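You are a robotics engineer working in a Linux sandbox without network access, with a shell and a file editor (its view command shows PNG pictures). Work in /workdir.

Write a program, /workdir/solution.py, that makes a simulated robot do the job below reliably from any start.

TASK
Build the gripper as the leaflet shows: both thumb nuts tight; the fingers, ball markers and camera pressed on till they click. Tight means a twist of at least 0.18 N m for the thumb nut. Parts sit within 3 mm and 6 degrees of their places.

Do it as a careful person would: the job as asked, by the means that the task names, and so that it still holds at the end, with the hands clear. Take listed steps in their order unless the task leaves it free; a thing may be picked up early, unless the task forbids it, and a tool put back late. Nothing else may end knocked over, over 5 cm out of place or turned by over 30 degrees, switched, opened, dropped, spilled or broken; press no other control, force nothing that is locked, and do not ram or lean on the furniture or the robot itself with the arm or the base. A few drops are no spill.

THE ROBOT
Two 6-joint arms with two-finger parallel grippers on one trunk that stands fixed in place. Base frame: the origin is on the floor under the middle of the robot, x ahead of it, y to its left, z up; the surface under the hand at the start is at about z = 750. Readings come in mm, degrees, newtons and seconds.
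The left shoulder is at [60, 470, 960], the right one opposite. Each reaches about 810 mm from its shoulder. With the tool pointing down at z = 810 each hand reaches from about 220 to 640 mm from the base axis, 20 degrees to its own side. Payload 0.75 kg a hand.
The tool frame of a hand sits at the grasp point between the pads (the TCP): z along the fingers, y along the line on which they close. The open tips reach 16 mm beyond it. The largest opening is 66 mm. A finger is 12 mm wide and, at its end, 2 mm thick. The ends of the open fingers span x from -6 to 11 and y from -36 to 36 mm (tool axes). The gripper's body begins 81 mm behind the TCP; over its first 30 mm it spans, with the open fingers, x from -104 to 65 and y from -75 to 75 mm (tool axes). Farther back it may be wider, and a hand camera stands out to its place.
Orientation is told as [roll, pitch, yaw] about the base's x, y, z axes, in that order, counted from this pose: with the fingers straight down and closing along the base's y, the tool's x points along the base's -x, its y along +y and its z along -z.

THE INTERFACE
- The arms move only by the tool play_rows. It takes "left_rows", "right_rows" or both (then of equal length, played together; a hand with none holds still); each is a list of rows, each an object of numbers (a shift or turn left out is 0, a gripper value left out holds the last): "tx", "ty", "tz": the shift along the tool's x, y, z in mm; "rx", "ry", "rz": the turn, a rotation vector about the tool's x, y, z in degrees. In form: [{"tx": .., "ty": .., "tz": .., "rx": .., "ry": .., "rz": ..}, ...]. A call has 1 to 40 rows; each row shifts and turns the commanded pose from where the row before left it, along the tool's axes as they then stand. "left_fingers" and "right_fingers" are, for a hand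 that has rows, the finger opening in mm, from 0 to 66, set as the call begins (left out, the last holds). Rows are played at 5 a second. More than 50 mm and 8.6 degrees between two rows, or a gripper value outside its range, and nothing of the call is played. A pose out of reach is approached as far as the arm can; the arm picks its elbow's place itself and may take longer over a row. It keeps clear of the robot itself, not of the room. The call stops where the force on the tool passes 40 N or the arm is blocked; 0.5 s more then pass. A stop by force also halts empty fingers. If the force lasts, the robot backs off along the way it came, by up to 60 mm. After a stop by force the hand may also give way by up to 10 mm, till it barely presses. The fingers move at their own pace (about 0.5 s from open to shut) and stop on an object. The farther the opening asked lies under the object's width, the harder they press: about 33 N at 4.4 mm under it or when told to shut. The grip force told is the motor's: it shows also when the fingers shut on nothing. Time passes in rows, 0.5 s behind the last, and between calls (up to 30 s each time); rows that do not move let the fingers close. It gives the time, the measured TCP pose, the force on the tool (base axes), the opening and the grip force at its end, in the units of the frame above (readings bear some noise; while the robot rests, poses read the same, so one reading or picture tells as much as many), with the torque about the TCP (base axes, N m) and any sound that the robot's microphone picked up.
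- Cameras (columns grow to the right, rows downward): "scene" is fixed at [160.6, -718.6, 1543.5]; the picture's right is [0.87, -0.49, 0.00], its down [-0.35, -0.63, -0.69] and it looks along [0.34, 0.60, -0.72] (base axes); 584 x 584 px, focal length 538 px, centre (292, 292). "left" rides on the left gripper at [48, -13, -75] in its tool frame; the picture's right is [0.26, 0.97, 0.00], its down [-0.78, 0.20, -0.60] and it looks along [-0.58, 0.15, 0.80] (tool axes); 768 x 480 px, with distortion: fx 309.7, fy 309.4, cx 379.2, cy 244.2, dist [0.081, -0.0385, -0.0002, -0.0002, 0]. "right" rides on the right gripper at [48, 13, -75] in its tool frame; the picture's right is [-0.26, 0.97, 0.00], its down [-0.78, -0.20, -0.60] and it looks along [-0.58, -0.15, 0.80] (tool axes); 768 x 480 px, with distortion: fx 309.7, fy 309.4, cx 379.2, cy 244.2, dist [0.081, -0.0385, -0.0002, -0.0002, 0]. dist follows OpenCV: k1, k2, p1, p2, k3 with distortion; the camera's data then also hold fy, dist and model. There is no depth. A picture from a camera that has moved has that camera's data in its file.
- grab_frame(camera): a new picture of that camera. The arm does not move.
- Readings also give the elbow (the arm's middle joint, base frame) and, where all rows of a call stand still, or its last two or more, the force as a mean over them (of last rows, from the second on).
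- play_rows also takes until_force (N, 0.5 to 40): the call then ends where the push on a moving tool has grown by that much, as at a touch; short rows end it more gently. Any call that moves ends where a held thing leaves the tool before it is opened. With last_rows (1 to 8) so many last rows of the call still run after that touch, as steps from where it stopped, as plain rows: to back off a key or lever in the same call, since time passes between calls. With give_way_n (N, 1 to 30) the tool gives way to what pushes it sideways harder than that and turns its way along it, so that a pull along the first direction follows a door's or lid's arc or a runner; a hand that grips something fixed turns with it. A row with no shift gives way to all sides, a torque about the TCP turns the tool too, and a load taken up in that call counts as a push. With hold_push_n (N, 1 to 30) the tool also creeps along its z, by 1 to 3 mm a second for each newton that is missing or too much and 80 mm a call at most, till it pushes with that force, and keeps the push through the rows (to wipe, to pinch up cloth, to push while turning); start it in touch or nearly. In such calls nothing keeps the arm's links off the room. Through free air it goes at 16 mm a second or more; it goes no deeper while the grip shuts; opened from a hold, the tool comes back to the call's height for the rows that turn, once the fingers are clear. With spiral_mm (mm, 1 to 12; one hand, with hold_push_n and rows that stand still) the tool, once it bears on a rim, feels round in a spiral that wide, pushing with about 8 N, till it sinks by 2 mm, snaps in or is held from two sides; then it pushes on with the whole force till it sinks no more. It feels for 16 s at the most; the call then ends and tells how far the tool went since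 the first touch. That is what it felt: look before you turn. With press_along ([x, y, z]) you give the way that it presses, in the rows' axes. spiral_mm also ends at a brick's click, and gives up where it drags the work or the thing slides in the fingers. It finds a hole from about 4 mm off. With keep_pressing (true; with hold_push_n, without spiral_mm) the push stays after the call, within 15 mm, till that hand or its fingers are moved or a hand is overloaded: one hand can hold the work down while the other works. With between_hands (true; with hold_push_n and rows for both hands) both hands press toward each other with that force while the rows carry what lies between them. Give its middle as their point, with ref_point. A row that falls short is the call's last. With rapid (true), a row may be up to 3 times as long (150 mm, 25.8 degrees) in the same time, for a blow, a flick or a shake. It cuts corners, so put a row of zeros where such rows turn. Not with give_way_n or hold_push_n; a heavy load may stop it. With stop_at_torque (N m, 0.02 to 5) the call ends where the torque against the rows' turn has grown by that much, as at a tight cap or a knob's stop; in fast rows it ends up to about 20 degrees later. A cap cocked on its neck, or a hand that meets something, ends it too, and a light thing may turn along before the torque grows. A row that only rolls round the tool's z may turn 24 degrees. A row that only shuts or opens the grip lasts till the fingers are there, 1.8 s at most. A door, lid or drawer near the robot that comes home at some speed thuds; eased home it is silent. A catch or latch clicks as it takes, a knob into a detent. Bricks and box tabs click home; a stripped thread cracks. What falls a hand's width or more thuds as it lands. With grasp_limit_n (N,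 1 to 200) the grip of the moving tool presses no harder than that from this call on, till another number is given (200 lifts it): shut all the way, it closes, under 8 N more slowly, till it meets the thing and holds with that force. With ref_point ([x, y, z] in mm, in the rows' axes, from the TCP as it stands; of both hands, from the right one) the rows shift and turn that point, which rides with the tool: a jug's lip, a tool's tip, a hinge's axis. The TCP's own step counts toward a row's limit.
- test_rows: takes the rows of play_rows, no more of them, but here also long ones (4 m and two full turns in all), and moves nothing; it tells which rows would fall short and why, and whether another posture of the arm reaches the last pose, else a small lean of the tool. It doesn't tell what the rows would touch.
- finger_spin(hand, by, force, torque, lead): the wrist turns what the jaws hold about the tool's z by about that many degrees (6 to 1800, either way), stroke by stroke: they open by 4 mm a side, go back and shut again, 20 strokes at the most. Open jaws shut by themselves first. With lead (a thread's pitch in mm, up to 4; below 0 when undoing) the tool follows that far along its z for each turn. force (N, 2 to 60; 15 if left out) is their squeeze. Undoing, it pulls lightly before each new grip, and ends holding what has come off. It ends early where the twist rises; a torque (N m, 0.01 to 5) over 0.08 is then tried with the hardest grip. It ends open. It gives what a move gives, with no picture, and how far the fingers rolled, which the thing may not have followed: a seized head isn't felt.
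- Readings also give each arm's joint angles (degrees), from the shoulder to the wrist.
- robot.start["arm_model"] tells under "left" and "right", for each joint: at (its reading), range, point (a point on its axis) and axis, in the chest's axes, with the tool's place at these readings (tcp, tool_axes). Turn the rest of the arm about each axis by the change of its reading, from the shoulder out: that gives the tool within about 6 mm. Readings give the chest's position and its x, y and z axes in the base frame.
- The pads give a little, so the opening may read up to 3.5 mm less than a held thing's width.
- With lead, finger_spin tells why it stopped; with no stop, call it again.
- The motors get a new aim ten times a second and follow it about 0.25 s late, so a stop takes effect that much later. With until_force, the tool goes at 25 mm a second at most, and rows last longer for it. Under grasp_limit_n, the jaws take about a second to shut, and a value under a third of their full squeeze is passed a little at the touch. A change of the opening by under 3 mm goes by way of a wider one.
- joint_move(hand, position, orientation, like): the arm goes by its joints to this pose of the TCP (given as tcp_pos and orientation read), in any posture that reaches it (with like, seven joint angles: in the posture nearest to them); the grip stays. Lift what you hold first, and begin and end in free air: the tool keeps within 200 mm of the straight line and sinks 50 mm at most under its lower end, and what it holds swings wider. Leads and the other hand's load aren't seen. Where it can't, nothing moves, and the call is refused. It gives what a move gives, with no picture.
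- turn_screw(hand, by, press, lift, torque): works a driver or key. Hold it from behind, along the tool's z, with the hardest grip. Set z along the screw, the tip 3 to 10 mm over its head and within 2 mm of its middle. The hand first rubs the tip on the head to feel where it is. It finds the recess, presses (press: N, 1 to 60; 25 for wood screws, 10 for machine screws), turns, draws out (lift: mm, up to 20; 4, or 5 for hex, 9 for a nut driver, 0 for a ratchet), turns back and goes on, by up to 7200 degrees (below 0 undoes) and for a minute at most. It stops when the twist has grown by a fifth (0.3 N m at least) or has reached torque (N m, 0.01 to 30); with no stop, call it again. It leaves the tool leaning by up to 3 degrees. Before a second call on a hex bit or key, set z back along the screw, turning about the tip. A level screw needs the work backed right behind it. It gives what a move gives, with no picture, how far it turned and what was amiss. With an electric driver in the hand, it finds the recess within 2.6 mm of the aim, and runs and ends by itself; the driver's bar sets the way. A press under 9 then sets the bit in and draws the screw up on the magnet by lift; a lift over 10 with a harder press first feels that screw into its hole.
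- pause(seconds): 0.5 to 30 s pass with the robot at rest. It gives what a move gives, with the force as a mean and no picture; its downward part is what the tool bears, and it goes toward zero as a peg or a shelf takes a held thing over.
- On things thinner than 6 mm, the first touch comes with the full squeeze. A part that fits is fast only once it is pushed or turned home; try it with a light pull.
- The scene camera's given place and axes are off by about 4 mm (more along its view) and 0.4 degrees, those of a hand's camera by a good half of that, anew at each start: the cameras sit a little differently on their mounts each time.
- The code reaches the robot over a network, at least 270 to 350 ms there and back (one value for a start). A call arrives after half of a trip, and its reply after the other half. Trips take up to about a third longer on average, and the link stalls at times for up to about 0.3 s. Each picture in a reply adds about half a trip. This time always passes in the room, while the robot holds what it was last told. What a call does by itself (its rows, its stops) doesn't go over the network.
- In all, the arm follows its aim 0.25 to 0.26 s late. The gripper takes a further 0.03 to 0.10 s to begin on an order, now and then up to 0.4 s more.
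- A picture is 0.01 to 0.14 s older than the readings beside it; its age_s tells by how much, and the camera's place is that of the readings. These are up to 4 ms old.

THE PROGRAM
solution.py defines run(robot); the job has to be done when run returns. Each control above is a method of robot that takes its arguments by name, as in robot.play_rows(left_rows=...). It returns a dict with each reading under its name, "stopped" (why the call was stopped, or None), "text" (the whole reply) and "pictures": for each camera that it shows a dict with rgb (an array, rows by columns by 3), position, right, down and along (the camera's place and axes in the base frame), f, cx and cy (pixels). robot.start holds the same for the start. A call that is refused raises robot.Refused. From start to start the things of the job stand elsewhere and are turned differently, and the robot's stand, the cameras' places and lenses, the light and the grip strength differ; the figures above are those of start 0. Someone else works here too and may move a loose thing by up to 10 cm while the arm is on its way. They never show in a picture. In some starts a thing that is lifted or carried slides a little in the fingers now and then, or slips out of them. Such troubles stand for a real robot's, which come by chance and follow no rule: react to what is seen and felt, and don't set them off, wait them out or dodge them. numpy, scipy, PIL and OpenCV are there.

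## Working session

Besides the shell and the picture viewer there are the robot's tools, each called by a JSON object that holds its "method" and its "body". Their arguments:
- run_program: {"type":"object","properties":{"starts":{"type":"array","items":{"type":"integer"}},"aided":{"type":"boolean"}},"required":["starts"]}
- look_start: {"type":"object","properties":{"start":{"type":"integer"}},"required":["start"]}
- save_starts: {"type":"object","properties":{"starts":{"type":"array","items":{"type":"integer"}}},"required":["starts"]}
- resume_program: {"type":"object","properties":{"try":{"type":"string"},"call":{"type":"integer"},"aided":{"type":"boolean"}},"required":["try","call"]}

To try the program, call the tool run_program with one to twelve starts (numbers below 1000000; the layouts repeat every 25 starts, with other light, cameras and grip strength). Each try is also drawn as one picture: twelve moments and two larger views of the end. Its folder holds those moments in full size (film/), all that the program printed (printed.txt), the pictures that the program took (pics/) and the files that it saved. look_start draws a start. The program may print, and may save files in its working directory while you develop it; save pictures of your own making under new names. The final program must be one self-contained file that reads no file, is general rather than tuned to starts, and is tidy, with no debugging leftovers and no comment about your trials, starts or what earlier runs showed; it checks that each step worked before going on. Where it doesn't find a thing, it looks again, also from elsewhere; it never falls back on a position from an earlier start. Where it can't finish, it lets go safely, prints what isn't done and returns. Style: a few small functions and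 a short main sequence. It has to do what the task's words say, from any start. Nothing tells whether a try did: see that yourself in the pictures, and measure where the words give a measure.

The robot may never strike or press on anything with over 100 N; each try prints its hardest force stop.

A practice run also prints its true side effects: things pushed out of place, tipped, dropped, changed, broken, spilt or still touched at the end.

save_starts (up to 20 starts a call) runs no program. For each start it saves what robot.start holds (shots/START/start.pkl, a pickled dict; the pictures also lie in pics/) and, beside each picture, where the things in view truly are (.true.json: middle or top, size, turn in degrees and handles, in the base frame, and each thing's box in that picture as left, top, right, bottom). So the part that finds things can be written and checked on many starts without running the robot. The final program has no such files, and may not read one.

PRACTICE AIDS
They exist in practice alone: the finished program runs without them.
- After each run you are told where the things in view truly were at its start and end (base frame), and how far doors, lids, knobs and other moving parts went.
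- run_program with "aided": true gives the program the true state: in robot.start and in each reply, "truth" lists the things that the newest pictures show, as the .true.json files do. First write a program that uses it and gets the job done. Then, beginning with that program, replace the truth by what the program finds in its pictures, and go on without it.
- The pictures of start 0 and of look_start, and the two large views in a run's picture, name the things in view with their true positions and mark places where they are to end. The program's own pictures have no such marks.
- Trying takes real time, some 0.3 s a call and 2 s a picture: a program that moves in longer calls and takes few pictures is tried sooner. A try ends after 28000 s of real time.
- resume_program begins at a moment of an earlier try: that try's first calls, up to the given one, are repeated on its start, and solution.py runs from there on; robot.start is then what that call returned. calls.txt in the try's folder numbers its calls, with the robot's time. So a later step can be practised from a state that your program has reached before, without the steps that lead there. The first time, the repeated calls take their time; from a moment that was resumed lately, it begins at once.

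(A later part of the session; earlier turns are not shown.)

```bash
cd /workdir; cat src/d_see.py src/e_find.py
```

```text
# ---------------------------------------------------------------- seeing

# For each paint: the mix of the (logarithmic) colour channels that is higher on it than around it.
PAINT_MIX = np.array([[0, 0, 0], [-0.6, -0.6, -0.6], [0, 0, 0], [0.6, 0.6, -1.2], [1.3, -0.3, -1], [1.6, -0.8, -0.8],
                      [-1.3, 0, 1.3], [-1.4, 2.4, -1]], np.float32)


class Shot:
    """A hand camera's picture without its distortion, and the camera's pose."""

    def __init__(self, picture, pose, white=None):
        self.pose, self.cues = pose, {}
        self.focal = np.array([picture["f"], picture.get("fy", picture["f"])])
        self.centre = np.array([picture["cx"], picture["cy"]], float)
        matrix = np.array([[self.focal[0], 0, self.centre[0]], [0, self.focal[1], self.centre[1]], [0, 0, 1]])
        size = picture["rgb"].shape[1::-1]
        maps = cv2.initUndistortRectifyMap(matrix, np.array(picture.get("dist", [0] * 5), float), None, matrix, size, cv2.CV_32FC1)
        self.rgb = cv2.remap(picture["rgb"].astype(np.float32), *maps, cv2.INTER_CUBIC, borderMode=cv2.BORDER_REPLICATE).clip(0, 255)
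        self.smooth = cv2.GaussianBlur(self.rgb, (0, 0), 0.6)
        self.free = (maps[0] > 3) & (maps[0] < size[0] - 4) & (maps[1] > 3) & (maps[1] < size[1] - 4)
        self.free[:3] = self.free[-3:] = self.free[:, :3] = self.free[:, -3:] = False
        grey = self.smooth.mean(2)
        self.grain = max(0.5, 1.5 * float(np.median(np.abs(np.diff(grey[::4], axis=1)))))
        self.white = np.median(self.smooth[grey >= np.percentile(grey, 65)], axis=0) if white is None else white

    def pixels(self, points):
        """Pixels of points given in the camera's axes."""
        return points[..., :2] / np.maximum(points[..., 2:], 1.0) * self.focal + self.centre

    def sees(self, pixels):
        column = pixels[..., 0].round().clip(0, self.free.shape[1] - 1).astype(int)
        row = pixels[..., 1].round().clip(0, self.free.shape[0] - 1).astype(int)
        return self.free[row, column]

    def cover(self, points, margin):
        """Mark the outline of these points (camera's axes) as hidden."""
        mask = np.zeros(self.free.shape, np.uint8)
        hull = cv2.convexHull(self.pixels(points[points[:, 2] > 4]).round().astype(np.int32))
        cv2.fillConvexPoly(mask, hull, 1)
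        cv2.polylines(mask, [hull], True, 1, 2 * margin)
        self.free &= mask == 0


def outline(shot, shape, pose, others=(), every=1, whole=False):
    """The edge points of a shape that the shot should show: points, pixels, outward normals, paints, weights."""
    local = inv(shot.pose) @ pose
    eye = inv(local)[:3, 3]
    edges = shape.edges[::every]
    point, tangent, face_a, face_b = edges[:, :3], edges[:, 3:6], edges[:, 6:9], edges[:, 9:12]
    radius, paint, weight, kind = edges[:, 12:].T
    ray = point - eye
    ray /= np.linalg.norm(ray, axis=1, keepdims=True)
    across = np.cross(tangent, ray)
    length = np.linalg.norm(across, axis=1)
    across /= length[:, None] + 1e-9
    facing_a, facing_b = -(face_a * ray).sum(1), -(face_b * ray).sum(1)
    outward = np.where((kind == RIM)[:, None], face_b, face_a + face_b)
    across[(across * outward).sum(1) < 0] *= -1
    crease = (np.minimum(facing_a, facing_b) > 0.06) & (kind == CORNER)
    point = point + radius[:, None] * np.where(crease[:, None], outward / np.sqrt(2), across)
    shown = np.where(kind == RIM, facing_a > 0.1, (np.maximum(facing_a, facing_b) > 0) | (kind == ROUND)) & (length > 0.15)
    seen = apply(local, point)
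    pixels = shot.pixels(seen)
    keep = np.flatnonzero(shown & (seen[:, 2] > 15) & (whole | shot.sees(pixels)))
    if len(keep):
        keep = keep[~shape.hides(point[keep], eye)]
    for other, other_pose in others:
        if len(keep):
            to_other = inv(other_pose) @ pose
            keep = keep[~other.hides(apply(to_other, point[keep]), apply(to_other, eye))]
    normal = (across[keep] @ local[:3, :3].T)[:, :2]
    normal /= np.linalg.norm(normal, axis=1, keepdims=True) + 1e-9
    weight = weight * length * np.where(crease, 0.35, 1.0)
    paint = np.where(crease | (kind == RIM) & (facing_b > 0), 0, paint).astype(int)
    return point[keep], pixels[keep], normal, paint[keep], weight[keep]


def edge_peaks(shot, pixels, normal, paint, span):
    """Along each normal: the offsets of the picture's edges, and how well each suits the paint (0 to 1)."""
    steps = np.arange(-span - 3, span + 4, dtype=np.float32)
    profile = 0
    for aside in (-1.0, 0.0, 1.0):
        grid = (pixels + aside * normal[:, ::-1] * (1, -1))[:, None] + steps[:, None] * normal[:, None]
        profile = profile + cv2.remap(shot.smooth, grid.astype(np.float32), None, cv2.INTER_CUBIC, borderMode=cv2.BORDER_REPLICATE) / 3
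    slope = np.sqrt(((profile[:, 2:] - profile[:, :-2]) ** 2).mean(2)) / 2
    before, here, after = slope[:, 1:-3], slope[:, 2:-2], slope[:, 3:-1]
    offset = steps[3:-3] + 0.5 * (after - before) / np.maximum(2 * here - before - after, 1e-6)
    rise = np.maximum(here - 0.8 * np.minimum(slope[:, :-4], slope[:, 4:]), 0)
    fit = ((here >= before) & (here > after)) * rise ** 2 / (rise ** 2 + (1.2 * shot.grain + 0.012 * profile[:, 3:-3].mean(2)) ** 2)
    mix = PAINT_MIX[paint]
    tone = np.einsum("nsk,nk->ns", np.log(profile.clip(0) + 12), mix)
    suits = ((tone[:, 1:-5] - tone[:, 5:-1]) / 0.3).clip(0.03, 1)
    return offset.clip(-span - 1, span + 1), fit * np.where(mix.any(1)[:, None], suits, 1) * (1 + here / 60) / 1.3


def pixel_rates(shot, pose, points, normal):
    """How far edge points move along their normals for each mm and degree that the pose moves (own axes)."""
    local = inv(shot.pose) @ pose
    seen = apply(local, points)
    pull = normal * shot.focal / seen[:, 2:]
    pull = np.c_[pull, -(pull * seen[:, :2]).sum(1) / seen[:, 2]] @ local[:3, :3]
    return np.c_[pull, np.radians(np.cross(points, pull))]


def belief(pose, *spreads, axes=None):
    """A prior: the pose, and its stiffness from six spreads (mm, degrees) along its own or the given axes."""
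    rotation = np.eye(3) if axes is None else pose[:3, :3].T @ axes[:3, :3]
    both = np.kron(np.eye(2), rotation)
    return pose, both @ np.diag(1 / np.square(spreads)) @ both.T


def refine(shot, members, pose, prior, others=(), spans=(7, 4, 2)):
    """Fit a rigid group of (shape, pose in the group) to the shot's edges. Gives pose, match (0 to 1) and stiffness."""
    match, stiffness = 0.0, prior[1]
    for span in spans:
        parts = []
        for shape, place in members:
            hiding = [(s, pose @ p) for s, p in members if p is not place] + list(others)
            points, *rest = outline(shot, shape, pose @ place, hiding)
            parts.append((apply(place, points), *rest))
        points, pixels, normal, paint, weight = map(np.concatenate, zip(*parts))
        if len(points) < 8:
            return pose, 0.0, prior[1]
        offset, fit = edge_peaks(shot, pixels, normal, paint, span)
        rates = pixel_rates(shot, pose, points, normal)
        off_prior, step = twist(inv(prior[0]) @ pose), np.zeros(6)
        for width in np.geomspace(0.6 * span, max(0.8, 0.25 * span), 5):
            near = fit * np.exp(-0.5 * ((offset - (rates @ step)[:, None]) / width) ** 2)
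            total = near.sum(1)
            trust = weight * total / (total + 0.15) / (1.5 + 0.5 * width ** 2)
            stiffness = rates.T @ (rates * trust[:, None]) + prior[1]
            step = np.linalg.solve(stiffness, rates.T @ (trust * (near * offset).sum(1) / (total + 1e-9)) - prior[1] @ off_prior)
        pose = pose @ untwist(step)
        hit = (fit * np.exp(-0.5 * (offset - (rates @ step)[:, None]) ** 2)).max(1).clip(0, 1)
        match = float(hit @ weight / (weight.sum() + 3))
    return pose, match, stiffness


def best_fit(shot, members, prior, others=(), tries=1, spans=(7, 4, 2), starts=()):
    """The best of several fits that begin at the prior's pose, at the given ones and at random ones around it."""
    steps = np.random.default_rng(0).multivariate_normal(np.zeros(6), np.linalg.inv(prior[1]), tries - 1)
    fits = [refine(shot, members, pose, prior, others, spans) for pose in [prior[0], *starts, *(prior[0] @ untwist(step) for step in steps)]]
    return max(fits, key=lambda fit: fit[1] - 0.002 * surprise(fit[0], prior))


def surprise(pose, prior):
    off = twist(inv(prior[0]) @ pose)
    return off @ prior[1] @ off

# ---------------------------------------------------------------- finding


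class Cues:
    """A shot, made smaller: how much each pixel looks like each paint, and like an edge of each of eight directions."""

    MARGIN = 120

    def __init__(self, shot, scale):
        image = cv2.resize(shot.smooth, None, fx=scale, fy=scale, interpolation=cv2.INTER_AREA)
        free = cv2.resize(shot.free.astype(np.float32), None, fx=scale, fy=scale, interpolation=cv2.INTER_AREA) > 0.9
        self.scale = scale
        self.paints = self.padded(paint_maps(image / shot.white) * free)
        ways = edge_maps(image, shot.grain * scale) * free
        self.edges = self.padded(ways - 0.5 * np.roll(ways, 4, axis=0))
        self.busy = self.padded(np.minimum(*(np.array([cv2.blur(way, (11, 11)) for way in half]) for half in (ways[:4], ways[4:]))).max(0)[None])[0]

    def padded(self, maps):
        return np.pad(maps.astype(np.float32), ((0, 0), (self.MARGIN,) * 2, (self.MARGIN,) * 2))

    def cells(self, pixels, reach=0):
        """Rows and columns of the maps for pixels of the shot."""
        cells = ((pixels[..., ::-1] + 0.5) * self.scale - 0.5).round().astype(int) + self.MARGIN
        return cells.clip(reach, np.array(self.busy.shape) - reach - 1)


def cues_of(shot, scale):
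    if scale not in shot.cues:
        shot.cues[scale] = Cues(shot, scale)
    return shot.cues[scale]


def paint_maps(image):
    hue, purity, light = np.moveaxis(cv2.cvtColor(image.astype(np.float32), cv2.COLOR_RGB2HSV), 2, 0)
    grey = np.interp(purity * np.minimum(light / 0.3, 1), (0.22, 0.38), (1, 0))

    def tint(middle, width, least):
        return np.interp(np.abs(wrap(hue - middle)), (width, width + 7), (1, 0)) * np.interp(purity, (least - 0.12, least), (0, 1))

    return np.array([grey, grey * np.interp(light, (0.3, 0.45), (1, 0)), grey * np.interp(light, (0.4, 0.6), (0, 1)),
                     tint(48, 11, 0.35), tint(23, 8, 0.45), tint(358, 11, 0.42), tint(220, 14, 0.5), tint(135, 35, 0.28)])


def edge_maps(image, grain):
    along, down = (cv2.Sobel(image, cv2.CV_32F, *order) / 8 for order in ((1, 0), (0, 1)))
    xx, yy, xy = (along * along).mean(2), (down * down).mean(2), (along * down).mean(2)
    energy, angle = np.hypot(xx - yy, 2 * xy), 0.5 * np.arctan2(2 * xy, xx - yy)
    strength = energy / (energy + (1.2 * grain + 0.018 * image.mean(2)) ** 2)
    return np.array([cv2.dilate(strength * np.cos(angle - k * math.pi / 8) ** 8, np.ones((3, 3))) for k in range(8)])


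def seen_spots(shot, shape, pose, others=()):
    """The pixels and paints of the spots of a shape that face the camera."""
    local = inv(shot.pose) @ pose
    eye = inv(local)[:3, 3]
    rays = eye - shape.spots[:, :3]
    spots = shape.spots[(rays * shape.spots[:, 3:6]).sum(1) > 0.2 * np.linalg.norm(rays, axis=1)]
    for other, other_pose in [(shape, pose), *others]:
        if len(spots):
            to_other = inv(other_pose) @ pose
            spots = spots[~other.hides(apply(to_other, spots[:, :3]), apply(to_other, eye))]
    return shot.pixels(apply(local, spots[:, :3])), spots[:, 6].astype(int)


def colour_match(shot, shape, pose, others=()):
    pixels, paint = seen_spots(shot, shape, pose, others)
    shown = shot.sees(pixels)
    if shown.sum() < 3:
        return 0.5
    cues = cues_of(shot, 1.0)
    rows, columns = cues.cells(pixels[shown]).T
    return float(cues.paints[paint[shown], rows, columns].mean())


def slide_template(shot, cues, shape, pose, reach):
    """Move the shape's look across the picture, up to `reach` cells each way. Gives the best score and its shift in pixels."""
    _, pixels, normal, _, weight = outline(shot, shape, pose, every=len(shape.edges) // 130 + 1, whole=True)
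    spots, paint = seen_spots(shot, shape, pose)
    every = len(spots) // 14 + 1
    way = (np.arctan2(normal[:, 1], normal[:, 0]) * 8 / np.pi).round().astype(int) % 8
    score = 0
    for maps, layer, where, share in ((cues.edges, way, pixels, 0.6 * weight / (weight.sum() + 1e-9)),
                                      (cues.paints, paint[::every], spots[::every], np.full(len(paint[::every]), 0.4 / max(1, len(paint[::every]))))):
        rows, columns = (cues.cells(where, reach) - reach).T
        windows = np.lib.stride_tricks.sliding_window_view(maps, (2 * reach + 1,) * 2, axis=(1, 2))
        score = score + np.tensordot(share.astype(np.float32), windows[layer, rows, columns], 1)
    row, column = np.unravel_index(score.argmax(), score.shape)
    return float(score[row, column]), np.array([column - reach, row - reach]) / cues.scale


def scan(shot, kind, spots, rests):
    """Rough poses for a kind of part near these spots of the table: (score, pose), best first."""
    shape, size, spacing, found = kind.shape, kind.shape.size, kind.spacing, []
    for spot in spots:
        seen = apply(inv(shot.pose), spot + (0, 0, min(shape.middle[2], 25)))
        pixel, zoom = shot.pixels(seen), shot.focal[0] / max(seen[2], 40)
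        if seen[2] < 40 or not shot.sees(pixel + zoom * spacing / 2 * np.array([[0, 0], [1, 0], [-1, 0], [0, 1], [0, -1]])).any():
            continue
        cues = cues_of(shot, min(1.0, 2.0 ** round(math.log2(kind.detail / (size * zoom)))))
        reach = min(int(0.62 * spacing * zoom * cues.scale) + 2, 50)
        wide = reach + int(0.3 * size * zoom * cues.scale)
        row, column = cues.cells(pixel, wide)
        around = np.s_[row - wide:row + wide + 1, column - wide:column + wide + 1]
        if cues.busy[around].max() < 0.15 or cv2.blur(cues.paints[PAINTS.index(kind.paint)][around], (3, 3)).max() < 0.5:
            continue
        for rest in rests:
            upright = abs(rest[2, 2]) > 0.99
            span = 360 if not upright else 360 / kind.turns if kind.turns else 1
            for yaw in np.arange(0, span, 6 if kind.long else 10):
                pose = shift(*spot) @ turn(z=yaw) @ rest
                score, offset = slide_template(shot, cues, shape, pose, reach)
                found.append((score, moved_in_picture(shot, pose, apply(pose, shape.middle), offset)))
    return sorted(found, key=lambda item: -item[0])


def moved_in_picture(shot, pose, point, offset):
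    """The pose, shifted level so that its point moves by this offset in the picture."""
    pixel = shot.pixels(apply(inv(shot.pose), point)) + offset
    ray = shot.pose[:3, :3] @ np.r_[(pixel - shot.centre) / shot.focal, 1]
    return shift(*(shot.pose[:3, 3] + ray * (point[2] - shot.pose[2, 3]) / min(ray[2], -0.05) - point)) @ pose


def rest_poses(kind, fallen):
    """The ways that a part can lie, with its middle over the origin."""
    shape, rests = kind.shape, []
    for way in [np.eye(4)] + [turn(*angles) for angles in kind.falls] * fallen:
        corners = apply(way, corners_of(shape))
        rests.append(shift(*-apply(way, shape.middle)[:2], -corners[:, 2].min()) @ way)
    return rests


def corners_of(shape):
    """Points on the outside of a shape's blocks: their corners, or eight round each end."""
    points = []
    for *block, is_round in shape.blocks:
        ring = [(np.cos(a), np.sin(a)) for a in np.arange(8) * np.pi / 4] if is_round else itertools.product((-1, 1), repeat=2)
        points += [np.array(block[:3]) + np.array(block[3:]) * (x, y, z) for x, y in ring for z in (-1, 1)]
    return np.array(points)


class Thing:
    """A part as it was seen."""

    def __init__(self, kind, pose, score=0.0):
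        self.kind, self.shape, self.pose, self.score = kind, kind.shape, pose, score
        self.sure = score > (0.66 if self.upright else 0.72)
        self.looks = 0    # close looks that have agreed on its pose
        self.missed = []  # tool poses at which a grasp has failed

    @property
    def upright(self):
        return self.pose[2, 2] > 0.9

    @property
    def middle(self):
        return apply(self.pose, self.shape.middle)

    def off(self, pose):
        """How far (mm, degrees) it lies from a pose, not counting turns after which it looks the same."""
        angles = [gap_between(self.pose @ same, pose)[1] for same in alike(self.kind)]
        return (norm(self.middle - apply(pose, self.shape.middle)),
                min(angles) if self.kind.turns else acos(self.pose[:3, 2] @ pose[:3, 2]))


def alike(kind):
    """The turns after which a part looks the same."""
    count = kind.turns or 24
    return [turn(z=360 * k / count) for k in range(count)]


def fit_thing(shot, kind, pose, others=()):
    """Fit a rough pose of a part that lies about."""
    stands = pose[2, 2] > 0.99 and pose[2, 3] < TABLE + kind.wobble[0] + 7
    loose = kind.wobble if stands else np.maximum(kind.wobble, (4, 8))
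    prior = belief(pose, 12, 12, loose[0], loose[1], loose[1], 10, axes=np.eye(4))
    pose, match, _ = refine(shot, [(kind.shape, np.eye(4))], pose, prior, others, spans=(9, 5, 3, 2))
    shown = len(outline(shot, kind.shape, pose, others)[0]) / (len(outline(shot, kind.shape, pose, whole=True)[0]) + 1e-9)
    colour = colour_match(shot, kind.shape, pose, others)
    return Thing(kind, pose, match * min(1, 0.35 + 0.8 * colour) * min(1, 0.4 + 0.8 * shown) - 0.003 * surprise(pose, prior))


def spots_near(middle, radius, spacing, level=TABLE):
    steps = spacing * np.arange(-(radius // spacing) - 1, radius // spacing + 2)
    return [np.array([middle[0] + x, middle[1] + y, level]) for x in steps for y in steps if math.hypot(x, y) < radius + spacing / 2]


def detect(shot, kind, spots, fallen=False, count=4, others=()):
    """Things of this kind near these spots of the table, best first."""
    rough = []
    for score, pose in scan(shot, kind, [spot + (0, 0, kind.wobble[0]) for spot in spots], rest_poses(kind, fallen)):
        if score < 0.4 or len(rough) == 3 * count:
            break
        near = [other for other in rough if norm(apply(other, kind.shape.middle) - apply(pose, kind.shape.middle)) < 25]
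        if len(near) < (3 if count > 2 else 6) and all(max(np.divide(gap_between(other, pose), (5, 15))) > 1 for other in near):
            rough.append(pose)
    return distinct([fit_thing(shot, kind, pose, others) for pose in rough])


def distinct(things):
    """The things, best first, without those that stand where a better one does."""
    kept = []
    for thing in sorted(things, key=lambda thing: -thing.score - 0.04 * thing.upright):
        if not any(overlap(thing, other) for other in kept):
            kept.append(thing)
    return kept


def overlap(a, b):
    def inside(one, other):
        return (np.abs(apply(inv(other.pose), one.middle) - other.shape.middle) < other.shape.high - other.shape.middle + 4).all()
    return inside(a, b) or inside(b, a)


def find_leaflet(picture):
    """The leaflet, which leans back facing the robot, by the layout of its print."""
    shot, layout, found = Shot(picture, camera_pose(picture)), np.ones((60, 84), np.float32), []
    for left, right, low, high in LEAFLET_PRINT:
        layout[low // 5:high // 5, left // 5 + 42:right // 5 + 42] = 0
    layout, grey = cv2.GaussianBlur(layout, (0, 0), 1), cv2.GaussianBlur((shot.rgb / shot.white).min(2).clip(0.45, 1), (0, 0), 1.2)
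    across, up = np.meshgrid(np.arange(-548, 550, 5), np.arange(2, 300, 5))
    for x, yaw in itertools.product(range(540, 840, 8), range(-105, -74, 2)):
        plane = shift(x, 0, TABLE) @ turn(z=yaw) @ turn(x=63)
        pixels = shot.pixels(apply(inv(shot.pose) @ plane, np.dstack([across, up, 0 * up])))
        scores = cv2.matchTemplate(cv2.remap(grey, pixels.astype(np.float32), None, cv2.INTER_LINEAR), layout, cv2.TM_CCOEFF_NORMED)
        found.append(Thing(LEAFLET, plane @ shift(5 * scores.argmax() - 340), float(scores.max())))
    return max(found, key=lambda thing: thing.score)
```

```bash
cd /workdir; cat src/f_arm.py src/g_hand.py src/h_plan.py
```

```text
# ---------------------------------------------------------------- the arms

SIDES = {"left": 1, "right": -1}
UPPER_ARM, FOREARM, HAND = np.array([59.55, 0, 300]), 300.0, 199.75
REACH = 595.0
LIMITS = np.array([[-170, -100, 14, -125, 10, -166], [170, 66, 172, 125, 121, 166]])
SAG = np.array([0, -1.15, -0.55, 0, -0.05, 0])           # degrees from a resting joint to its command
FRICTION = np.array([0.2, 0.65, 0.5, 0.25, 0.22, 0.45])  # degrees by which a moving joint trails
STIFFNESS = np.array([150, 160, 160, 20, 20, 10])        # N m a radian
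TRUNK = (865, 910, 960, 1000), (208, 187, 150, 130)      # heights, and the least x of the hand's body at each


def shoulder(side):
    return np.array([60, 470 * SIDES[side], 960.0])


def links(side, q):
    """The frames of the six joints and of the tool."""
    spin = -SIDES[side]
    steps = (shift(*shoulder(side)) @ turn(z=spin * q[0]), turn(y=q[1]), shift(*UPPER_ARM) @ turn(y=q[2]),
             shift(z=FOREARM) @ turn(z=spin * q[3]), turn(y=q[4]), turn(z=spin * q[5]), shift(z=HAND))
    return list(itertools.accumulate(steps, np.matmul))


def tool_at(side, q):
    return links(side, q)[-1]


def wrist_of(side, tool):
    return tool[:3, 3] - HAND * tool[:3, 2] - shoulder(side)


def joints_for(side, tool):
    wrist, upper, spin = wrist_of(side, tool), norm(UPPER_ARM), -SIDES[side]
    span = np.clip(norm(wrist), 60, upper + FOREARM - 0.01)
    kink = heading(UPPER_ARM[[2, 0]])
    swing = heading(wrist)
    lean = heading((wrist[2], norm(wrist[:2]))) - kink - acos((upper ** 2 + span ** 2 - FOREARM ** 2) / (2 * upper * span))
    bend = 180 + kink - acos((upper ** 2 + FOREARM ** 2 - span ** 2) / (2 * upper * FOREARM))
    rest = (turn(z=swing) @ turn(y=lean + bend)).T @ tool
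    return np.array([spin * swing, lean, bend, spin * heading(rest[:, 2]), acos(rest[2, 2]), spin * heading((-rest[2, 0], rest[2, 1]))])


def crowding(gap, wanted):
    return np.inf if gap < 0 else 6 * max(0, 1 - gap / wanted) ** 2


def strain(side, tool):
    """How awkward a pose is for the arm: 0 is easy, infinite is out of reach."""
    span = norm(wrist_of(side, tool))
    if span > REACH:
        return np.inf
    q, body = joints_for(side, tool), apply(tool, [(0, -35, -80), (0, 35, -80), (0, 0, -150)])
    if (q < LIMITS[0]).any() or (q > LIMITS[1]).any():
        return np.inf
    excess = np.array([(span - 560) / 25, (abs(q[5]) - 140) / 20, (30 - q[4]) / 15, abs(q[3]) / 90]).clip(0)
    return excess @ excess + crowding((body[:, 0] - np.interp(body[:, 2], *TRUNK)).min(), 20)


def give(side, q, point, force):
    """By how many degrees the commands must lie beyond the joints for the hand to push with this force at this point."""
    frames = links(side, q)
    axes = [frame[:3, 1] if k in (1, 2, 4) else -SIDES[side] * frame[:3, 2] for k, frame in enumerate(frames[:6])]
    torque = [np.cross(point - frame[:3, 3], force) @ axis / 1000 for frame, axis in zip(frames, axes)]
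    return np.degrees(torque / STIFFNESS)


def read_pose(reply, side):
    pose = shift(*reply[side + "_tcp_pos"])
    pose[:3, :3] = Rotation.from_euler("xyz", reply[side + "_orientation"], degrees=True).as_matrix()
    return pose @ DOWN


def camera_pose(picture):
    pose = shift(*picture["position"])
    pose[:3, :3] = Rotation.from_matrix(np.array([picture["right"], picture["down"], picture["along"]]).T).as_matrix()
    return pose


class Trouble(Exception):
    """Something did not work."""


class Stuck(Trouble):
    """An arm did not get where it was sent."""


class Arm:
    """One arm. `errors` holds the offsets of its six joint readings and of its camera's mount."""

    def __init__(self, robot, side, errors):
        self.robot, self.side, self.errors = robot, side, errors
        self.mount = inv(read_pose(robot.start, side)) @ camera_pose(robot.start["pictures"][side])
        self.load, self.origin = None, None  # the part in the jaws, and its pose when it was taken
        self.sag, self.white, self.clicked = SAG, None, False
        self.note(robot.start)
        self.command, self.astray = self.raw, True

    def note(self, reply):
        self.raw = joints_for(self.side, read_pose(reply, self.side))
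        self.gap = reply[self.side + "_finger_gap"]
        self.reply = reply
        self.listen(reply)

    def listen(self, reply):
        """Keep track of whether the held part has clicked home, and not come off again."""
        for sound in re.findall(r"\b(snap|pop)\b", reply["text"].partition("heard")[2]):
            self.clicked = sound == "snap"

    @property
    def q(self):
        return self.raw + self.errors[:6]

    @property
    def pose(self):
        return tool_at(self.side, self.q)

    def camera(self, change=np.zeros(12)):
        return tool_at(self.side, self.q + change[:6]) @ self.mount @ untwist(self.errors[6:] + change[6:])

    def play(self, commands, fingers=None, **options):
        """Send joint commands as rows. False if the robot stopped on the way."""
        rows, last = [], tool_at(self.side, self.command)
        for q in commands:
            goal = tool_at(self.side, q)
            rolls = norm(twist(inv(last) @ goal)[:5]) < 1e-5
            count = int(max(np.divide(gap_between(last, goal), (49, 23.5 if rolls else 8.4)))) + 1
            for pose in [blend(last, goal, (k + 1) / count) for k in range(count)]:
                rows.append(dict(zip(("tx", "ty", "tz", "rx", "ry", "rz"), twist(inv(last) @ pose).round(4).tolist())))
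                last = pose
        if fingers is not None:
            options[self.side + "_fingers"] = float(np.clip(fingers, 0, 66))
        for first in range(0, len(rows), 40):
            self.note(self.robot.play_rows(**{self.side + "_rows": rows[first:first + 40]}, **options))
            stopped = bool(self.reply["stopped"]) or "short" in self.reply["text"]
            self.command, self.astray = self.raw if stopped else commands[-1], self.astray or stopped
            if self.load is not None and (self.gap < 4 or "left the tool" in self.reply["text"]):
                self.origin = None
                raise Trouble("it slipped out of the jaws")
            if stopped:
                return False
        return True

    def jump(self, q):
        """Go by the joints, in free air. This also makes the command known again."""
        command = q - self.errors[:6] + self.sag
        goal = tool_at(self.side, command)
        angles = Rotation.from_matrix((goal @ DOWN)[:3, :3]).as_euler("xyz", degrees=True)
        try:
            self.note(self.robot.joint_move(hand=self.side, position=goal[:3, 3].tolist(), orientation=angles.tolist(),
                                            like=np.insert(command, 2, 0).tolist()))
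        except self.robot.Refused:
            log("jump refused")  #LOG
            return
        self.astray = bool(self.reply["stopped"])
        self.command = self.raw if self.astray else command

    def follow(self, path, fingers=None, extra=0.0, **options):
        """Go through these joint angles, with commands that lead each joint by its friction, and by `extra` more."""
        lead, here, commands = np.clip(self.command - self.raw, self.sag - 1.6 * FRICTION, self.sag + 1.6 * FRICTION), self.q, []
        for q in path:
            lead = np.clip(lead + 2.5 * (q - here), np.minimum(lead, self.sag - FRICTION), np.maximum(lead, self.sag + FRICTION))
            commands.append(q - self.errors[:6] + lead)
            here = q
        return self.play(np.array(commands) + extra, fingers, **options)

    def line(self, goal, step=20.0, start=None, angle=6.0):
        """Joint angles along a straight line of the tool."""
        start = self.pose if start is None else start
        count = int(max(np.divide(gap_between(start, goal), (step, angle)))) + 1
        return [joints_for(self.side, blend(start, goal, (k + 1) / count)) for k in range(count)]

    def slide(self, goal, step=20.0):
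        return self.follow(self.line(goal, step))

    def set_fingers(self, opening):
        self.play([self.command] * 3, opening)

    def let_go(self, opening):
        """Open the jaws, with the joints pushing neither way."""
        self.load = None
        self.play([self.raw + self.sag] * 3, opening)

# ---------------------------------------------------------------- the hand's own shape

# Sections of one finger: z, x from, x to, and its inner and outer side (from the gripping face).
FINGER_SECTIONS = np.array([[16, -5, 8.5, 0, 2.5], [0, -8, 12, 0, 7], [-20, -16, 17, 2, 14], [-40, -25, 23, 4, 21],
                            [-55, -30, 30, 5, 25], [-81, -25, 25, 0, 25]])
FINGER_OUTLINE = np.array([[-2, 0, 16.5], [8, 0, 16.5], [8, 2.5, 16.5], [-28, 9, -53], [-28, 25, -53], [19, 5, -39],
                           [23, 20, -45], [24, 7, -56], [26, 25, -57], [0, 8, -68], [15, 25, -70]])
PAD = np.array([1.5, 0, 8])  # the middle of a grip, from the TCP
APPROACH = 65.0              # how far back along its fingers the hand waits before a grip


@functools.lru_cache(256)
def hand_balls(opening):
    """Balls (x, y, z, radius) that cover the hand, in the tool's axes."""
    balls = []
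    for z in (16, 12, 8, 4, 0, -6, -12, -18, -25, -32, -40, -48, -56, -66, -76):
        low, high, inner, outer = (np.interp(-z, -FINGER_SECTIONS[:, 0], column) for column in FINGER_SECTIONS.T[1:])
        middle, half = (low + high) / 2, (high - low) / 2
        across = [(middle + part * half, inner) for part in (-1, -0.5, 0, 0.5, 1)] + [(middle + part * half, outer) for part in (-0.7, 0, 0.7)]
        balls += [(x, k * (opening / 2 + y), z, 0) for x, y in across for k in (-1, 1)]
    balls += [(x, y, -97, 16) for x in (-12, 12) for y in np.linspace(-61, 61, 9)]
    balls += [(54, y, -78, 14) for y in (-13, 13)] + [(35, 0, -90, 12)]
    balls += [(x, y, z, 22) for x, z in ((-83, -120), (-80, -140), (-50, -145)) for y in (-8, 8)]
    balls += [(0, 0, z, 42) for z in (-135, -170, -205)]
    return np.array(balls, float)


def take_shot(arm):
    """A new picture of the arm's camera, with the fingers marked as hiding what is behind them."""
    reply = arm.robot.grab_frame(camera=arm.side)
    arm.listen(reply)
    shot = Shot(reply["pictures"][arm.side], arm.camera(), arm.white)
    arm.white = shot.white
    for k in (-1, 1):
        shot.cover(apply(inv(shot.pose) @ arm.pose, (FINGER_OUTLINE + (0, arm.gap / 2, 0)) * (1, k, 1)), 5)
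    return shot


def view_pose(arm, target, distance, ray, fits):
    """A tool pose from which the camera sees the target along (about) this ray, clear of the fingers."""
    sight = arm.mount[:3, :3] @ (0, -0.33, 1)
    outward, options = heading(target - shoulder(arm.side)), []
    for swing, tilt, roll in itertools.product((0, -40, 40), range(-10, 65, 10), range(-150, 151, 30)):
        tool = turn(z=outward + swing) @ turn(y=-tilt) @ DOWN @ turn(z=roll)
        way = tool[:3, :3] @ sight / norm(sight)
        tool[:3, 3] = target - distance * way - tool[:3, :3] @ arm.mount[:3, 3]
        cost = strain(arm.side, tool) + (acos(way @ ray / norm(ray)) / 12) ** 2
        if cost < np.inf:
            options.append((cost + np.abs(joints_for(arm.side, tool) - arm.q)[3:].sum() / 150, tool))
    return next((tool for _, tool in sorted(options, key=lambda option: option[0]) if fits(tool)), None)


class Gauge:
    """A Kalman filter for the errors of both arms' readings and for the pose of the base, fed by pictures of the base."""

    ARM_SPREAD = [0.7, 0.7, 0.7, 2.5, 2.5, 2.5, 2.2, 2.2, 2.2, 0.3, 0.3, 0.3]
    NOISE = np.diag(np.square([0.5, 0.5, 0.5, 0.2, 0.2, 0.12]))

    def __init__(self):
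        self.errors = np.zeros(24)
        self.spread = np.diag(np.square(self.ARM_SPREAD * 2 + [40, 40, 2, 0.1, 0.1, 10]))
        self.base = None

    def share(self, side):
        return slice(0, 12) if side == "left" else slice(12, 24)

    def loosen(self, distance, angle):
        self.spread[24:, 24:] += np.diag(np.square([distance, distance, 0, 0, 0, angle]))

    def rates(self, arm):
        """How the base's apparent pose changes with each unknown."""
        rates, seen = np.zeros((6, 30)), inv(self.base) @ arm.camera()
        changes = [twist(seen @ inv(arm.camera(step)) @ self.base) / 0.01 for step in 0.01 * np.eye(12)]
        rates[:, self.share(arm.side)], rates[:, 24:] = np.array(changes).T, np.eye(6)
        return rates

    def prior(self, arm):
        rates = self.rates(arm)
        return self.base, np.linalg.inv(rates @ self.spread @ rates.T + self.NOISE)

    def learn(self, arm, pose, stiffness):
        """Take in a fit that was made with `prior`. Gives the fitted pose as the corrected camera sees it."""
        weight, seen = self.prior(arm)[1], inv(arm.camera()) @ pose
        gain = self.spread @ self.rates(arm).T @ weight
        change = gain @ twist(inv(self.base) @ pose)
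        self.spread -= gain @ (np.linalg.inv(weight) - np.linalg.inv(stiffness)) @ gain.T
        self.spread[:24, :24] += np.diag(np.square(0.015 * np.array(self.ARM_SPREAD * 2)))
        self.errors += change[:24]
        self.base = self.base @ untwist(change[24:])
        return arm.camera() @ seen

# ---------------------------------------------------------------- planning


def clearance(balls, things):
    """The least gap between balls (x, y, z, radius) and things."""
    least = 40.0
    for thing in things:
        shape, local = thing.shape, apply(inv(thing.pose), balls[:, :3])
        near = (np.abs(local - shape.middle) - (shape.high - shape.middle)).max(1) - balls[:, 3] < least
        if near.any():
            least = min(least, (shape.distances(local[near]) - balls[near, 3]).min())
    return least


def placed(pose, balls):
    return np.c_[apply(pose, balls[:, :3]), balls[:, 3]]


def balls_of(thing):
    edges = thing.shape.edges[::len(thing.shape.edges) // 80 + 1]
    return placed(thing.pose, np.r_[edges[:, [0, 1, 2, 12]], np.pad(corners_of(thing.shape), ((0, 0), (0, 1)))])


def arm_balls(arm):
    return hand_balls(66) if arm.load is None else np.r_[hand_balls(round(arm.gap)), balls_of(arm.load)]


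def lowest(balls):
    return (balls[:, 2] - balls[:, 3]).min()


def tilt_of(tool):
    return acos(-tool[2, 2])


def cheapest(options, more):
    """The least (cost, option), where `more` gives each option's further cost, which is slow to reckon."""
    best = np.inf, None
    for cost, option in sorted(options, key=lambda item: item[0]):
        if cost >= best[0]:
            break
        best = min(best, (cost + more(option), option), key=lambda item: item[0])
    return best


class Grasp:
    """A way to hold a part: `tool` is the tool's pose in the part's axes."""

    def __init__(self, point, way, width, pitch, back, slack, cost):
        self.tool = shift(*point) @ turn(z=way - 90) @ DOWN @ turn(y=pitch) @ shift(*-PAD) @ shift(z=-back)
        self.width, self.pitch, self.cost = width, pitch, cost + 0.4 * back + (20 - slack) / 4
        self.opening, self.release = min(66, width + slack), min(66, width + 8)


@functools.cache
def grasps_of(kind):
    grasps = []
    for (rank, (point, way, width)), half, pitch, back, slack in itertools.product(
            enumerate(kind.grips), (0, 180) if kind.turns == 1 else (0,), range(-150, 151, 10), (0, 2.5, 5, 7), (20, 9)):
        grasp = Grasp(point, way + half, width, pitch, back, slack, 0.5 * rank)
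        tips = apply(grasp.tool, [(1.5, side * (width / 2 - 1.5), 14.7) for side in (-1, 1)])
        if kind.shape.inside(tips).all() and clearance(placed(grasp.tool, hand_balls(width)), [Thing(kind, np.eye(4))]) > -1:
            grasps.append(grasp)
    return grasps


def room_cost(side, tool, opening, things, floor):
    """The cost of the things and the table that crowd the hand at this pose and on its way there."""
    balls = hand_balls(opening) + np.outer(16 - hand_balls(opening)[:, 2], (0, 0, 0, 0.05))
    cost = crowding(lowest(placed(tool, balls)) - floor, 2.5) + strain(side, tool @ shift(z=-APPROACH)) / 3
    if cost == np.inf:
        return cost
    return cost + crowding(min(clearance(placed(tool @ shift(z=-back), balls), things) for back in (0, 20, 45)), 9)


def pick_pose(side, thing, grasp, things, rough):
    """The cheapest (cost, tool pose) to take a thing with this grasp. Closing jaws may turn the thing a little into line."""
    kind, options = thing.kind, []
    slants = [(0, 0)] if not kind.turns and thing.upright else itertools.product(kind.yields[0], kind.yields[1] + (-18, 18, -25, 25) * rough)
    for (yaw, roll), same in itertools.product(slants, alike(kind)):
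        tool = thing.pose @ same @ grasp.tool
        if tool[2, 2] < -0.2:
            pad, across = apply(tool, PAD), np.cross(tool[:3, 1], (0, 0, 1))
            tool = shift(*pad) @ turn(z=yaw) @ turn(*roll * across) @ shift(*-pad) @ tool
            cost = (yaw / 10) ** 2 + (roll / 5) ** 2 + (tilt_of(tool) / 35) ** 2 + (tool[2, 1] / 0.25) ** 2
            options.append((cost + strain(side, tool) + 8 * sum(max(np.divide(gap_between(tool, old), (12, 20))) < 1 for old in thing.missed), tool))
    floor = max(TABLE, min(lowest(balls_of(thing)), TABLE + 4))
    return cheapest(options, lambda tool: room_cost(side, tool, grasp.opening, things, floor)
                    + crowding(clearance(placed(tool, hand_balls(grasp.opening)), [thing]), 2.5))


def put_pose(side, grasp, poses, things, lean):
    """The cheapest (cost, pose) of these (cost, pose) for a held part. `lean` is the hand's tilt that costs one."""
    options = [(cost + strain(side, pose @ grasp.tool) + (grasp.pitch / lean) ** 2, pose) for cost, pose in poses]
    return cheapest(options, lambda pose: room_cost(side, pose @ grasp.tool, grasp.release, things, TABLE))


class Carry:
    """A plan to take a thing and to put it down at `goal`."""

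    def __init__(self, side, thing, grasp):
        self.side, self.thing, self.grasp = side, thing, grasp
        self.cost, self.tool, self.goal = np.inf, None, None


def plan_carry(thing, goals, things, lean, most, through=(), rough=False):
    """The cheapest way for either arm to bring a thing to one of the goals, a list of (cost, pose).

    The hand is pitched by `most` degrees at the most. If it is `rough`, the thing may end askew in the jaws.
    """
    def rest_of(plan):
        cost, plan.tool = pick_pose(plan.side, thing, plan.grasp, things, rough)
        if cost < np.inf:
            more, plan.goal = put_pose(plan.side, plan.grasp, goals, things, lean)
            cost += more - (plan.grasp.pitch / lean) ** 2 + max((strain(plan.side, pose @ plan.grasp.tool) for pose in through), default=0)
        return cost

    sides = [side for side in SIDES if norm(thing.middle - shoulder(side)) < 830]
    cost, plan = cheapest([(grasp.cost + (grasp.pitch / lean) ** 2, Carry(side, thing, grasp))
                           for side in sides for grasp in grasps_of(thing.kind) if abs(grasp.pitch) <= most], rest_of)
    if plan:
        plan.cost = cost
    return plan


def base_costs(places, points):
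    """For places of the base (x, y, yaw), the cost of coming near these points or the table's edge."""
    x, y, yaw = np.moveaxis(places.astype(np.float32)[..., None], -2, 0)
    cos, sin, right, ahead = np.cos(np.radians(yaw)), np.sin(np.radians(yaw)), points[:, 0] - x, points[:, 1] - y
    gap = np.maximum(np.abs(cos * right + sin * ahead) - BASE.shape.high[0], np.abs(cos * ahead - sin * right) - BASE.shape.high[1]).min(-1)
    near_edge = (x - np.abs(cos) * BASE.shape.high[0] - np.abs(sin) * BASE.shape.high[1])[..., 0]
    return ((30 - gap).clip(0) / 8) ** 2 + ((222 - near_edge).clip(0) / 12) ** 2


def work_cost(places):
    """How hard it is for both arms to work from above on the base at these places (x, y, yaw)."""
    along = 75 * np.stack([np.cos(np.radians(places[..., 2])), np.sin(np.radians(places[..., 2]))], -1)
    spans = [np.linalg.norm(places[..., :2] + k * along - shoulder(side)[:2], axis=-1) for side, k in (("left", 0), ("right", 1), ("right", -1))]
    return sum(((span - 545).clip(0) / 12) ** 2 for span in spans)


def plan_slide(base, things, seed):
    """Poses along which the base can slide between the parts to a good place for the work; none if it is in one."""
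    points = np.concatenate([distant(balls_of(thing)[:, :2], 12) for thing in things if norm(thing.middle[:2] - (400, 20)) < 450]).astype(np.float32)
    random, start = np.random.default_rng(seed), np.r_[base[:2, 3], heading(base[:3, 0])]
    if work_cost(start) < 6:
        return []
    best, spread = np.linspace(start, (290, -30, start[2] + wrap(70 - start[2], 180)), 4), np.array([[0, 0, 0], [70, 70, 45], [70, 70, 45], [15, 20, 20]])
    for scale in (1, 1, 0.7, 0.5, 0.3, 0.15):
        stops = best + scale * spread * random.normal(size=(500, 4, 3)) * random.random((500, 1, 1))
        places = np.concatenate([np.linspace(stops[:, k], stops[:, k + 1], 9) for k in range(3)])
        crowd = base_costs(places, points)
        length = np.linalg.norm(np.diff(stops, axis=1), axis=2).sum(1)
        best = stops[np.argmin(crowd.max(0) + crowd.mean(0) + crowd[-1] + work_cost(stops[:, 3]) + length / 100)]
    log("slide", best.ravel(), base_costs(np.concatenate([np.linspace(best[k], best[k + 1], 4) for k in range(3)]), points))  #LOG
    places = [np.linspace(a, b, int(max(norm((b - a)[:2]) / 9, abs(b - a)[2] / 3)) + 2)[1:] for a, b in zip(best, best[1:])]
    return [shift(x, y, base[2, 3]) @ turn(z=yaw) for x, y, yaw in np.concatenate(places)]


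def raised(side, tool, height):
    """The pose that much higher, drawn in where the arm would not reach it."""
    tool = shift(z=max(0, height)) @ tool
    wrist = wrist_of(side, tool)
    spare = math.sqrt(max(0, REACH ** 2 - wrist[2] ** 2)) / norm(wrist[:2])
    return shift(*wrist[:2] * min(0, spare - 1)) @ tool if height > 0 else tool


def route(arm, goal, things):
    """Joint angles that lead up, over the things and down to the goal."""
    balls, start, routes = arm_balls(arm), arm.pose, []
    near = norm((goal - start)[:2, 3]) < 70 and gap_between(start, goal)[1] < 30
    for height in (0,) * near + (95, 130, 165, 210):
        up, over = (raised(arm.side, tool, TABLE + height - lowest(placed(tool, balls))) for tool in (start, goal))
        first, last = joints_for(arm.side, up), joints_for(arm.side, over)
        count = int(max(gap_between(up, over)[0] / 28, np.abs(last - first).max() / 5.5)) + 2
        middle = [first + (last - first) * (1 - math.cos(math.pi * (k + 1) / count)) / 2 for k in range(count)]
        swept = [placed(tool_at(arm.side, q), balls) for q in middle]
        gap = min(min(clearance(points, things), lowest(points) - TABLE - height + 40) for points in swept)
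        routes.append((gap, arm.line(up, 25) + middle + arm.line(goal, 16, over)))
        if gap > (22 if height else 4):
            break
    return max(routes, key=lambda item: item[0])[1]
```

```bash
cd /workdir; cat src/i_bench.py src/l_main.py
```

```text
# ---------------------------------------------------------------- the bench


class Bench:
    """What the program knows of the table: the base, the parts built onto it and those that lie about."""

    def __init__(self, robot):
        self.robot, self.gauge = robot, Gauge()
        self.arms = {side: Arm(robot, side, self.gauge.errors[self.gauge.share(side)]) for side in SIDES}
        self.leaflet, self.loose, self.built = find_leaflet(robot.start["pictures"]["scene"]), [], {}
        self.base_lost = False
        self.lost_at = None  # where a part that is missing was last known to be
        self.moves = 0       # how often a part was only brought nearer since the last one was built on

    def place_of(self, step):
        return step.place if step.host is None else self.built[step.host] @ step.place

    def open_steps(self, kind):
        return [step for step in STEPS if step.kind is kind and step not in self.built]

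    def likeliest(self, kind):
        """The best seen loose parts of a kind, as many as are still needed."""
        parts = sorted((thing for thing in self.loose if thing.kind is kind), key=lambda thing: -thing.score - thing.sure)
        return parts[:len(self.open_steps(kind))]

    def assembly(self):
        base = self.gauge.base
        return [] if base is None else [Thing(BASE, base)] + [Thing(step.kind, base @ place) for step, place in self.built.items()]

    def things(self, without=None):
        """All that the hand must keep clear of."""
        fixed = [] if without is not None and without.kind is BASE else self.assembly()
        likely = [thing for kind in PARTS for thing in self.likeliest(kind) if thing.score > 0.55]
        return [self.leaflet, *fixed, *(thing for thing in self.loose if thing is not without and (thing.sure or thing in likely))]

    def members(self):
        return [(BASE.shape, np.eye(4))] + [(step.kind.shape, place) for step, place in self.built.items()]


def park_pose(side):
    return shift(250, SIDES[side] * 560, 1080) @ DOWN


def go(bench, arm, goal, opening=None):
    """Bring the tool to a pose in free air, with the other arm out of the way."""
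    for other in bench.arms.values():
        if other is not arm and gap_between(other.pose, park_pose(other.side))[0] > 40:
            travel(bench, other, park_pose(other.side))
    travel(bench, arm, goal, opening)


def travel(bench, arm, goal, opening=None):
    for _ in range(3):
        if arm.astray:
            arm.jump(joints_for(arm.side, raised(arm.side, arm.pose, 8)))
        arm.follow(route(arm, goal, bench.things(arm.load)), opening)
        if max(np.divide(gap_between(arm.pose, goal), (25, 12))) < 1:
            return
        log("travel stopped", arm.reply["text"][:300], twist(inv(goal) @ arm.pose))  #LOG
        arm.astray = True
    raise Stuck(f"the {arm.side} arm was stopped on its way")


def look(bench, arm, target, distance, slope, swing=0):
    """A shot of the target from about this distance, or None if the arm can't get there.

    The camera looks down and, by the slope, away from the shoulder; the swing (degrees) takes it round the target.
    """
    def fits(tool):
        balls = placed(tool, arm_balls(arm))
        return lowest(balls) > TABLE + (85 if distance > 190 else 70) and clearance(balls, bench.things()) > 30

    ray = apply(turn(z=heading(target - shoulder(arm.side)) + swing), (slope, 0, -1))
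    tool = view_pose(arm, target, distance, ray, fits)
    if tool is not None:
        with contextlib.suppress(Stuck):
            go(bench, arm, tool, 66 if arm.load is None else None)
            return take_shot(arm)


def nearer_arm(bench, point):
    return bench.arms["left" if point[1] > 0 else "right"]


def held(arm):
    """The arm's load, as something that hides what is behind it."""
    return [] if arm.load is None else [(arm.load.shape, arm.pose @ arm.load.pose)]


def measure_base(bench, arm, shot, slack=(1.2, 0.6)):
    """Fit the assembly in a shot and learn from it. Gives the base's pose as this camera sees it, or None."""
    gauge, members, spread = bench.gauge, bench.members(), bench.gauge.spread.copy()
    if arm.load is not None and arm.load.kind.long:  # it hides most of the base, so earlier views count for more
        slack = (0.5, 0.08)
    for more, tries, spans in ((slack, 1, (8, 4, 2)), (slack, 4, (12, 6, 3, 2)), ((8, 4), 14, (16, 9, 4, 2))):
        gauge.loosen(*more)
        prior = gauge.prior(arm)
        pose, match, stiffness = best_fit(shot, members, prior, held(arm), tries, spans)
        log("  base", arm.side, round(match, 2), twist(inv(gauge.base) @ pose), round(surprise(pose, prior), 1))  #LOG
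        keep(shot, "base", [(s, pose @ p) for s, p in members] + held(arm))  #LOG
        if match > (0.58 if tries == 1 else 0.5) and surprise(pose, prior) < 40:
            return gauge.learn(arm, pose, stiffness)
    gauge.spread = spread


def find_base(bench):
    """Look over the middle of the table till the base is seen."""
    last = (450, 20) if bench.gauge.base is None else bench.gauge.base[:2, 3]
    for offset, side in itertools.product([(0, 0), (40, 130), (40, -130), (-100, 0), (0, 280), (0, -280)], SIDES):
        arm, middle = bench.arms[side], np.r_[np.add(last, offset), TABLE]
        shot = look(bench, arm, middle, 330, 0.35)
        for thing in detect(shot, BASE, spots_near(middle, 170, BASE.spacing), count=2)[:2] if shot else []:
            log("base?", round(thing.score, 2), twist(thing.pose))  #LOG
            if thing.score > 0.3 and confirm_base(bench, arm, thing.pose):
                bench.base_lost = False
                return
    raise Trouble("the base was not found")


def confirm_base(bench, arm, pose):
    """Take a closer look at what may be the base."""
    gauge = bench.gauge
    before, spread = gauge.base, gauge.spread.copy()
    flat = shift(*pose[:2, 3], TABLE if before is None else before[2, 3]) @ turn(z=heading(pose[:3, 0]))
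    gauge.base = flat
    shot = look(bench, arm, apply(flat, (0, 0, 25)), 260, 0.5)
    for gauge.base in (flat, flat @ turn(z=180)) if shot else ():
        gauge.loosen(12, 4)
        if settle_base(bench, arm, shot):
            return True
    gauge.base, gauge.spread = before, spread
    return False


def settle_base(bench, arm, shot):
    """Like measure_base, for a shot in which the base may lie far from where it is expected."""
    gauge = bench.gauge
    pose, match, _ = best_fit(shot, bench.members(), belief(gauge.base, 14, 14, 7, 2.5, 2.5, 4), tries=25, spans=(14, 8, 4, 2))
    pose, match, stiffness = refine(shot, bench.members(), pose, gauge.prior(arm), spans=(3, 2))
    log("  settle", arm.side, round(match, 2), twist(inv(gauge.base) @ pose))  #LOG
    keep(shot, "settle", [(s, pose @ p) for s, p in bench.members()])  #LOG
    if match > 0.6:
        gauge.learn(arm, pose, stiffness)
    return match > 0.6


def calibrate(bench, arm):
    """Learn an arm's errors from views of the base from all sides."""
    good = 0
    for swing in (0, 75, 150, 210, 285, 20, 110, 250, 330, 180):
        shot = look(bench, arm, apply(bench.gauge.base, (0, 0, 20)), 230 if good else 280, 0.7, swing)
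        if shot:
            seen = good > 1 and measure_base(bench, arm, shot, (0.1, 0.05)) is not None
            good += seen or settle_base(bench, arm, shot)
        if good == 6:
            return True
    return False


def table_cells(bench):
    """Points all over the part of the table that the arms can reach."""
    cells = [np.array([x, y, TABLE]) for y in range(-675, 676, 45) for x in range(235, 830, 45)]
    return [cell for cell in cells if min(norm(cell - shoulder(side)) for side in SIDES) < 810
            and clearance(np.array([[*cell, 0]]), [bench.leaflet]) > 10]


def in_sight(bench, shot, cell, distance):
    points = cell + np.array([(-18, -18, 0), (18, -18, 0), (-18, 18, 0), (18, 18, 0), (0, 0, 45)])
    seen = apply(inv(shot.pose), points)
    return (norm(seen[0]) < distance and (seen[:, 2] > 0.55 * norm(seen[0])).all() and shot.sees(shot.pixels(seen)).all()
            and not any(hidden(shot, cell + (0, 0, 15), thing) for thing in bench.things() if thing.kind.long))


def hidden(shot, point, thing):
    to_own = inv(thing.pose)
    return thing.shape.hides(apply(to_own, [point]), apply(to_own, shot.pose[:3, 3]))[0]


def notice(bench, shot, kinds, cells, fallen):
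    """Add the parts that a shot shows near these cells to the loose ones."""
    fixed = [bench.leaflet] + bench.assembly()
    for kind in kinds:
        for thing in detect(shot, kind, distant(cells, 60) if kind.long else cells, fallen, 5, hiding(fixed[1:], cells)):
            if (thing.score > 0.42 and clearance(np.array([[*thing.middle, 0]]), fixed) > 1 and not hidden(shot, thing.middle, bench.leaflet)
                    and not any(other.kind is kind and overlap(thing, other) for other in fixed)):
                bench.loose.append(thing)
    bench.loose = distinct(bench.loose)


def hiding(things, points):
    """Those of the things that are near enough to hide something at these points, as (shape, pose)."""
    return [(thing.shape, thing.pose) for thing in things
            if any(norm(thing.middle - point) < 70 + thing.shape.size / 2 for point in points)]


def sweep(bench, kinds, cells, distance, fallen=False, swing=0):
    """Look at these cells of the table, first ones first, and notice parts. Pauses after each look."""
    cells = [cell for cell in cells if clearance(np.array([[*cell + (0, 0, 5), 0]]), bench.assembly()) > 0]
    while cells:
        target = np.mean([cell for cell in cells if norm(cell - cells[0]) < 0.4 * distance], axis=0)
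        arm = nearer_arm(bench, target)
        shot = look(bench, arm, target, distance, 0.45, swing)
        shown = [norm(cell - target) < 40 or cell is cells[0] or bool(shot) and in_sight(bench, shot, cell, 1.35 * distance) for cell in cells]
        if shot:
            notice(bench, shot, kinds, list(itertools.compress(cells, shown)), fallen)
            keep(shot, "sweep", [(t.shape, t.pose) for t in bench.loose])  #LOG
        log("sweep", arm.side, target, bool(shot), sum(shown), len(cells))  #LOG
        cells = [cell for cell, done in zip(cells, shown) if not done]
        yield


def survey(bench):
    """Find the base, learn the arms' errors and look for all parts."""
    for side, arm in bench.arms.items():
        arm.jump(joints_for(side, park_pose(side)))
    again = find_leaflet(bench.robot.grab_frame(camera="scene")["pictures"]["scene"])
    bench.leaflet = max(bench.leaflet, again, key=lambda thing: thing.score)
    find_base(bench)
    for arm in bench.arms.values():
        if not calibrate(bench, arm):
            find_base(bench)
            calibrate(bench, arm)
        log("errors", arm.errors, twist(bench.gauge.base))  #LOG
    for _ in sweep(bench, PARTS, table_cells(bench), 300):
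        pass
    return True


# ---------------------------------------------------------------- the job


def persist(bench, name, action):
    """Repeat an action till it has worked, tidying up after each trouble."""
    for attempt in range(12):
        try:
            free_hands(bench)
            if bench.base_lost:
                find_base(bench)
            if action(attempt):
                return
        except (Trouble, bench.robot.Refused) as trouble:
            print(f"The {name}: {trouble}.")
            log("TROUBLE", name, trouble)  #LOG
    raise Trouble(f"gave up on the {name}")


def finish(bench):
    """Let go, take the hands clear and tell what is not done."""
    for action in (free_hands, free_hands, *(functools.partial(travel, arm=arm, goal=park_pose(side)) for side, arm in bench.arms.items())):
        try:
            action(bench)
        except (Trouble, bench.robot.Refused) as trouble:
            print(f"While clearing the hands: {trouble}.")
    missing = [step.kind.name for step in STEPS if step not in bench.built]
    print("Not done: " + ", ".join(missing) + "." if missing else "The gripper is built.")


def run(robot):
    bench = Bench(robot)
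    try:
        persist(bench, "table", lambda _: survey(bench))
        persist(bench, "base", lambda attempt: bring_base_near(bench, attempt))
        for step in STEPS:
            persist(bench, step.kind.name, lambda _: build(bench, step.kind))
    except Trouble as trouble:
        print(f"Stopped: {trouble}.")
    finish(bench)
```

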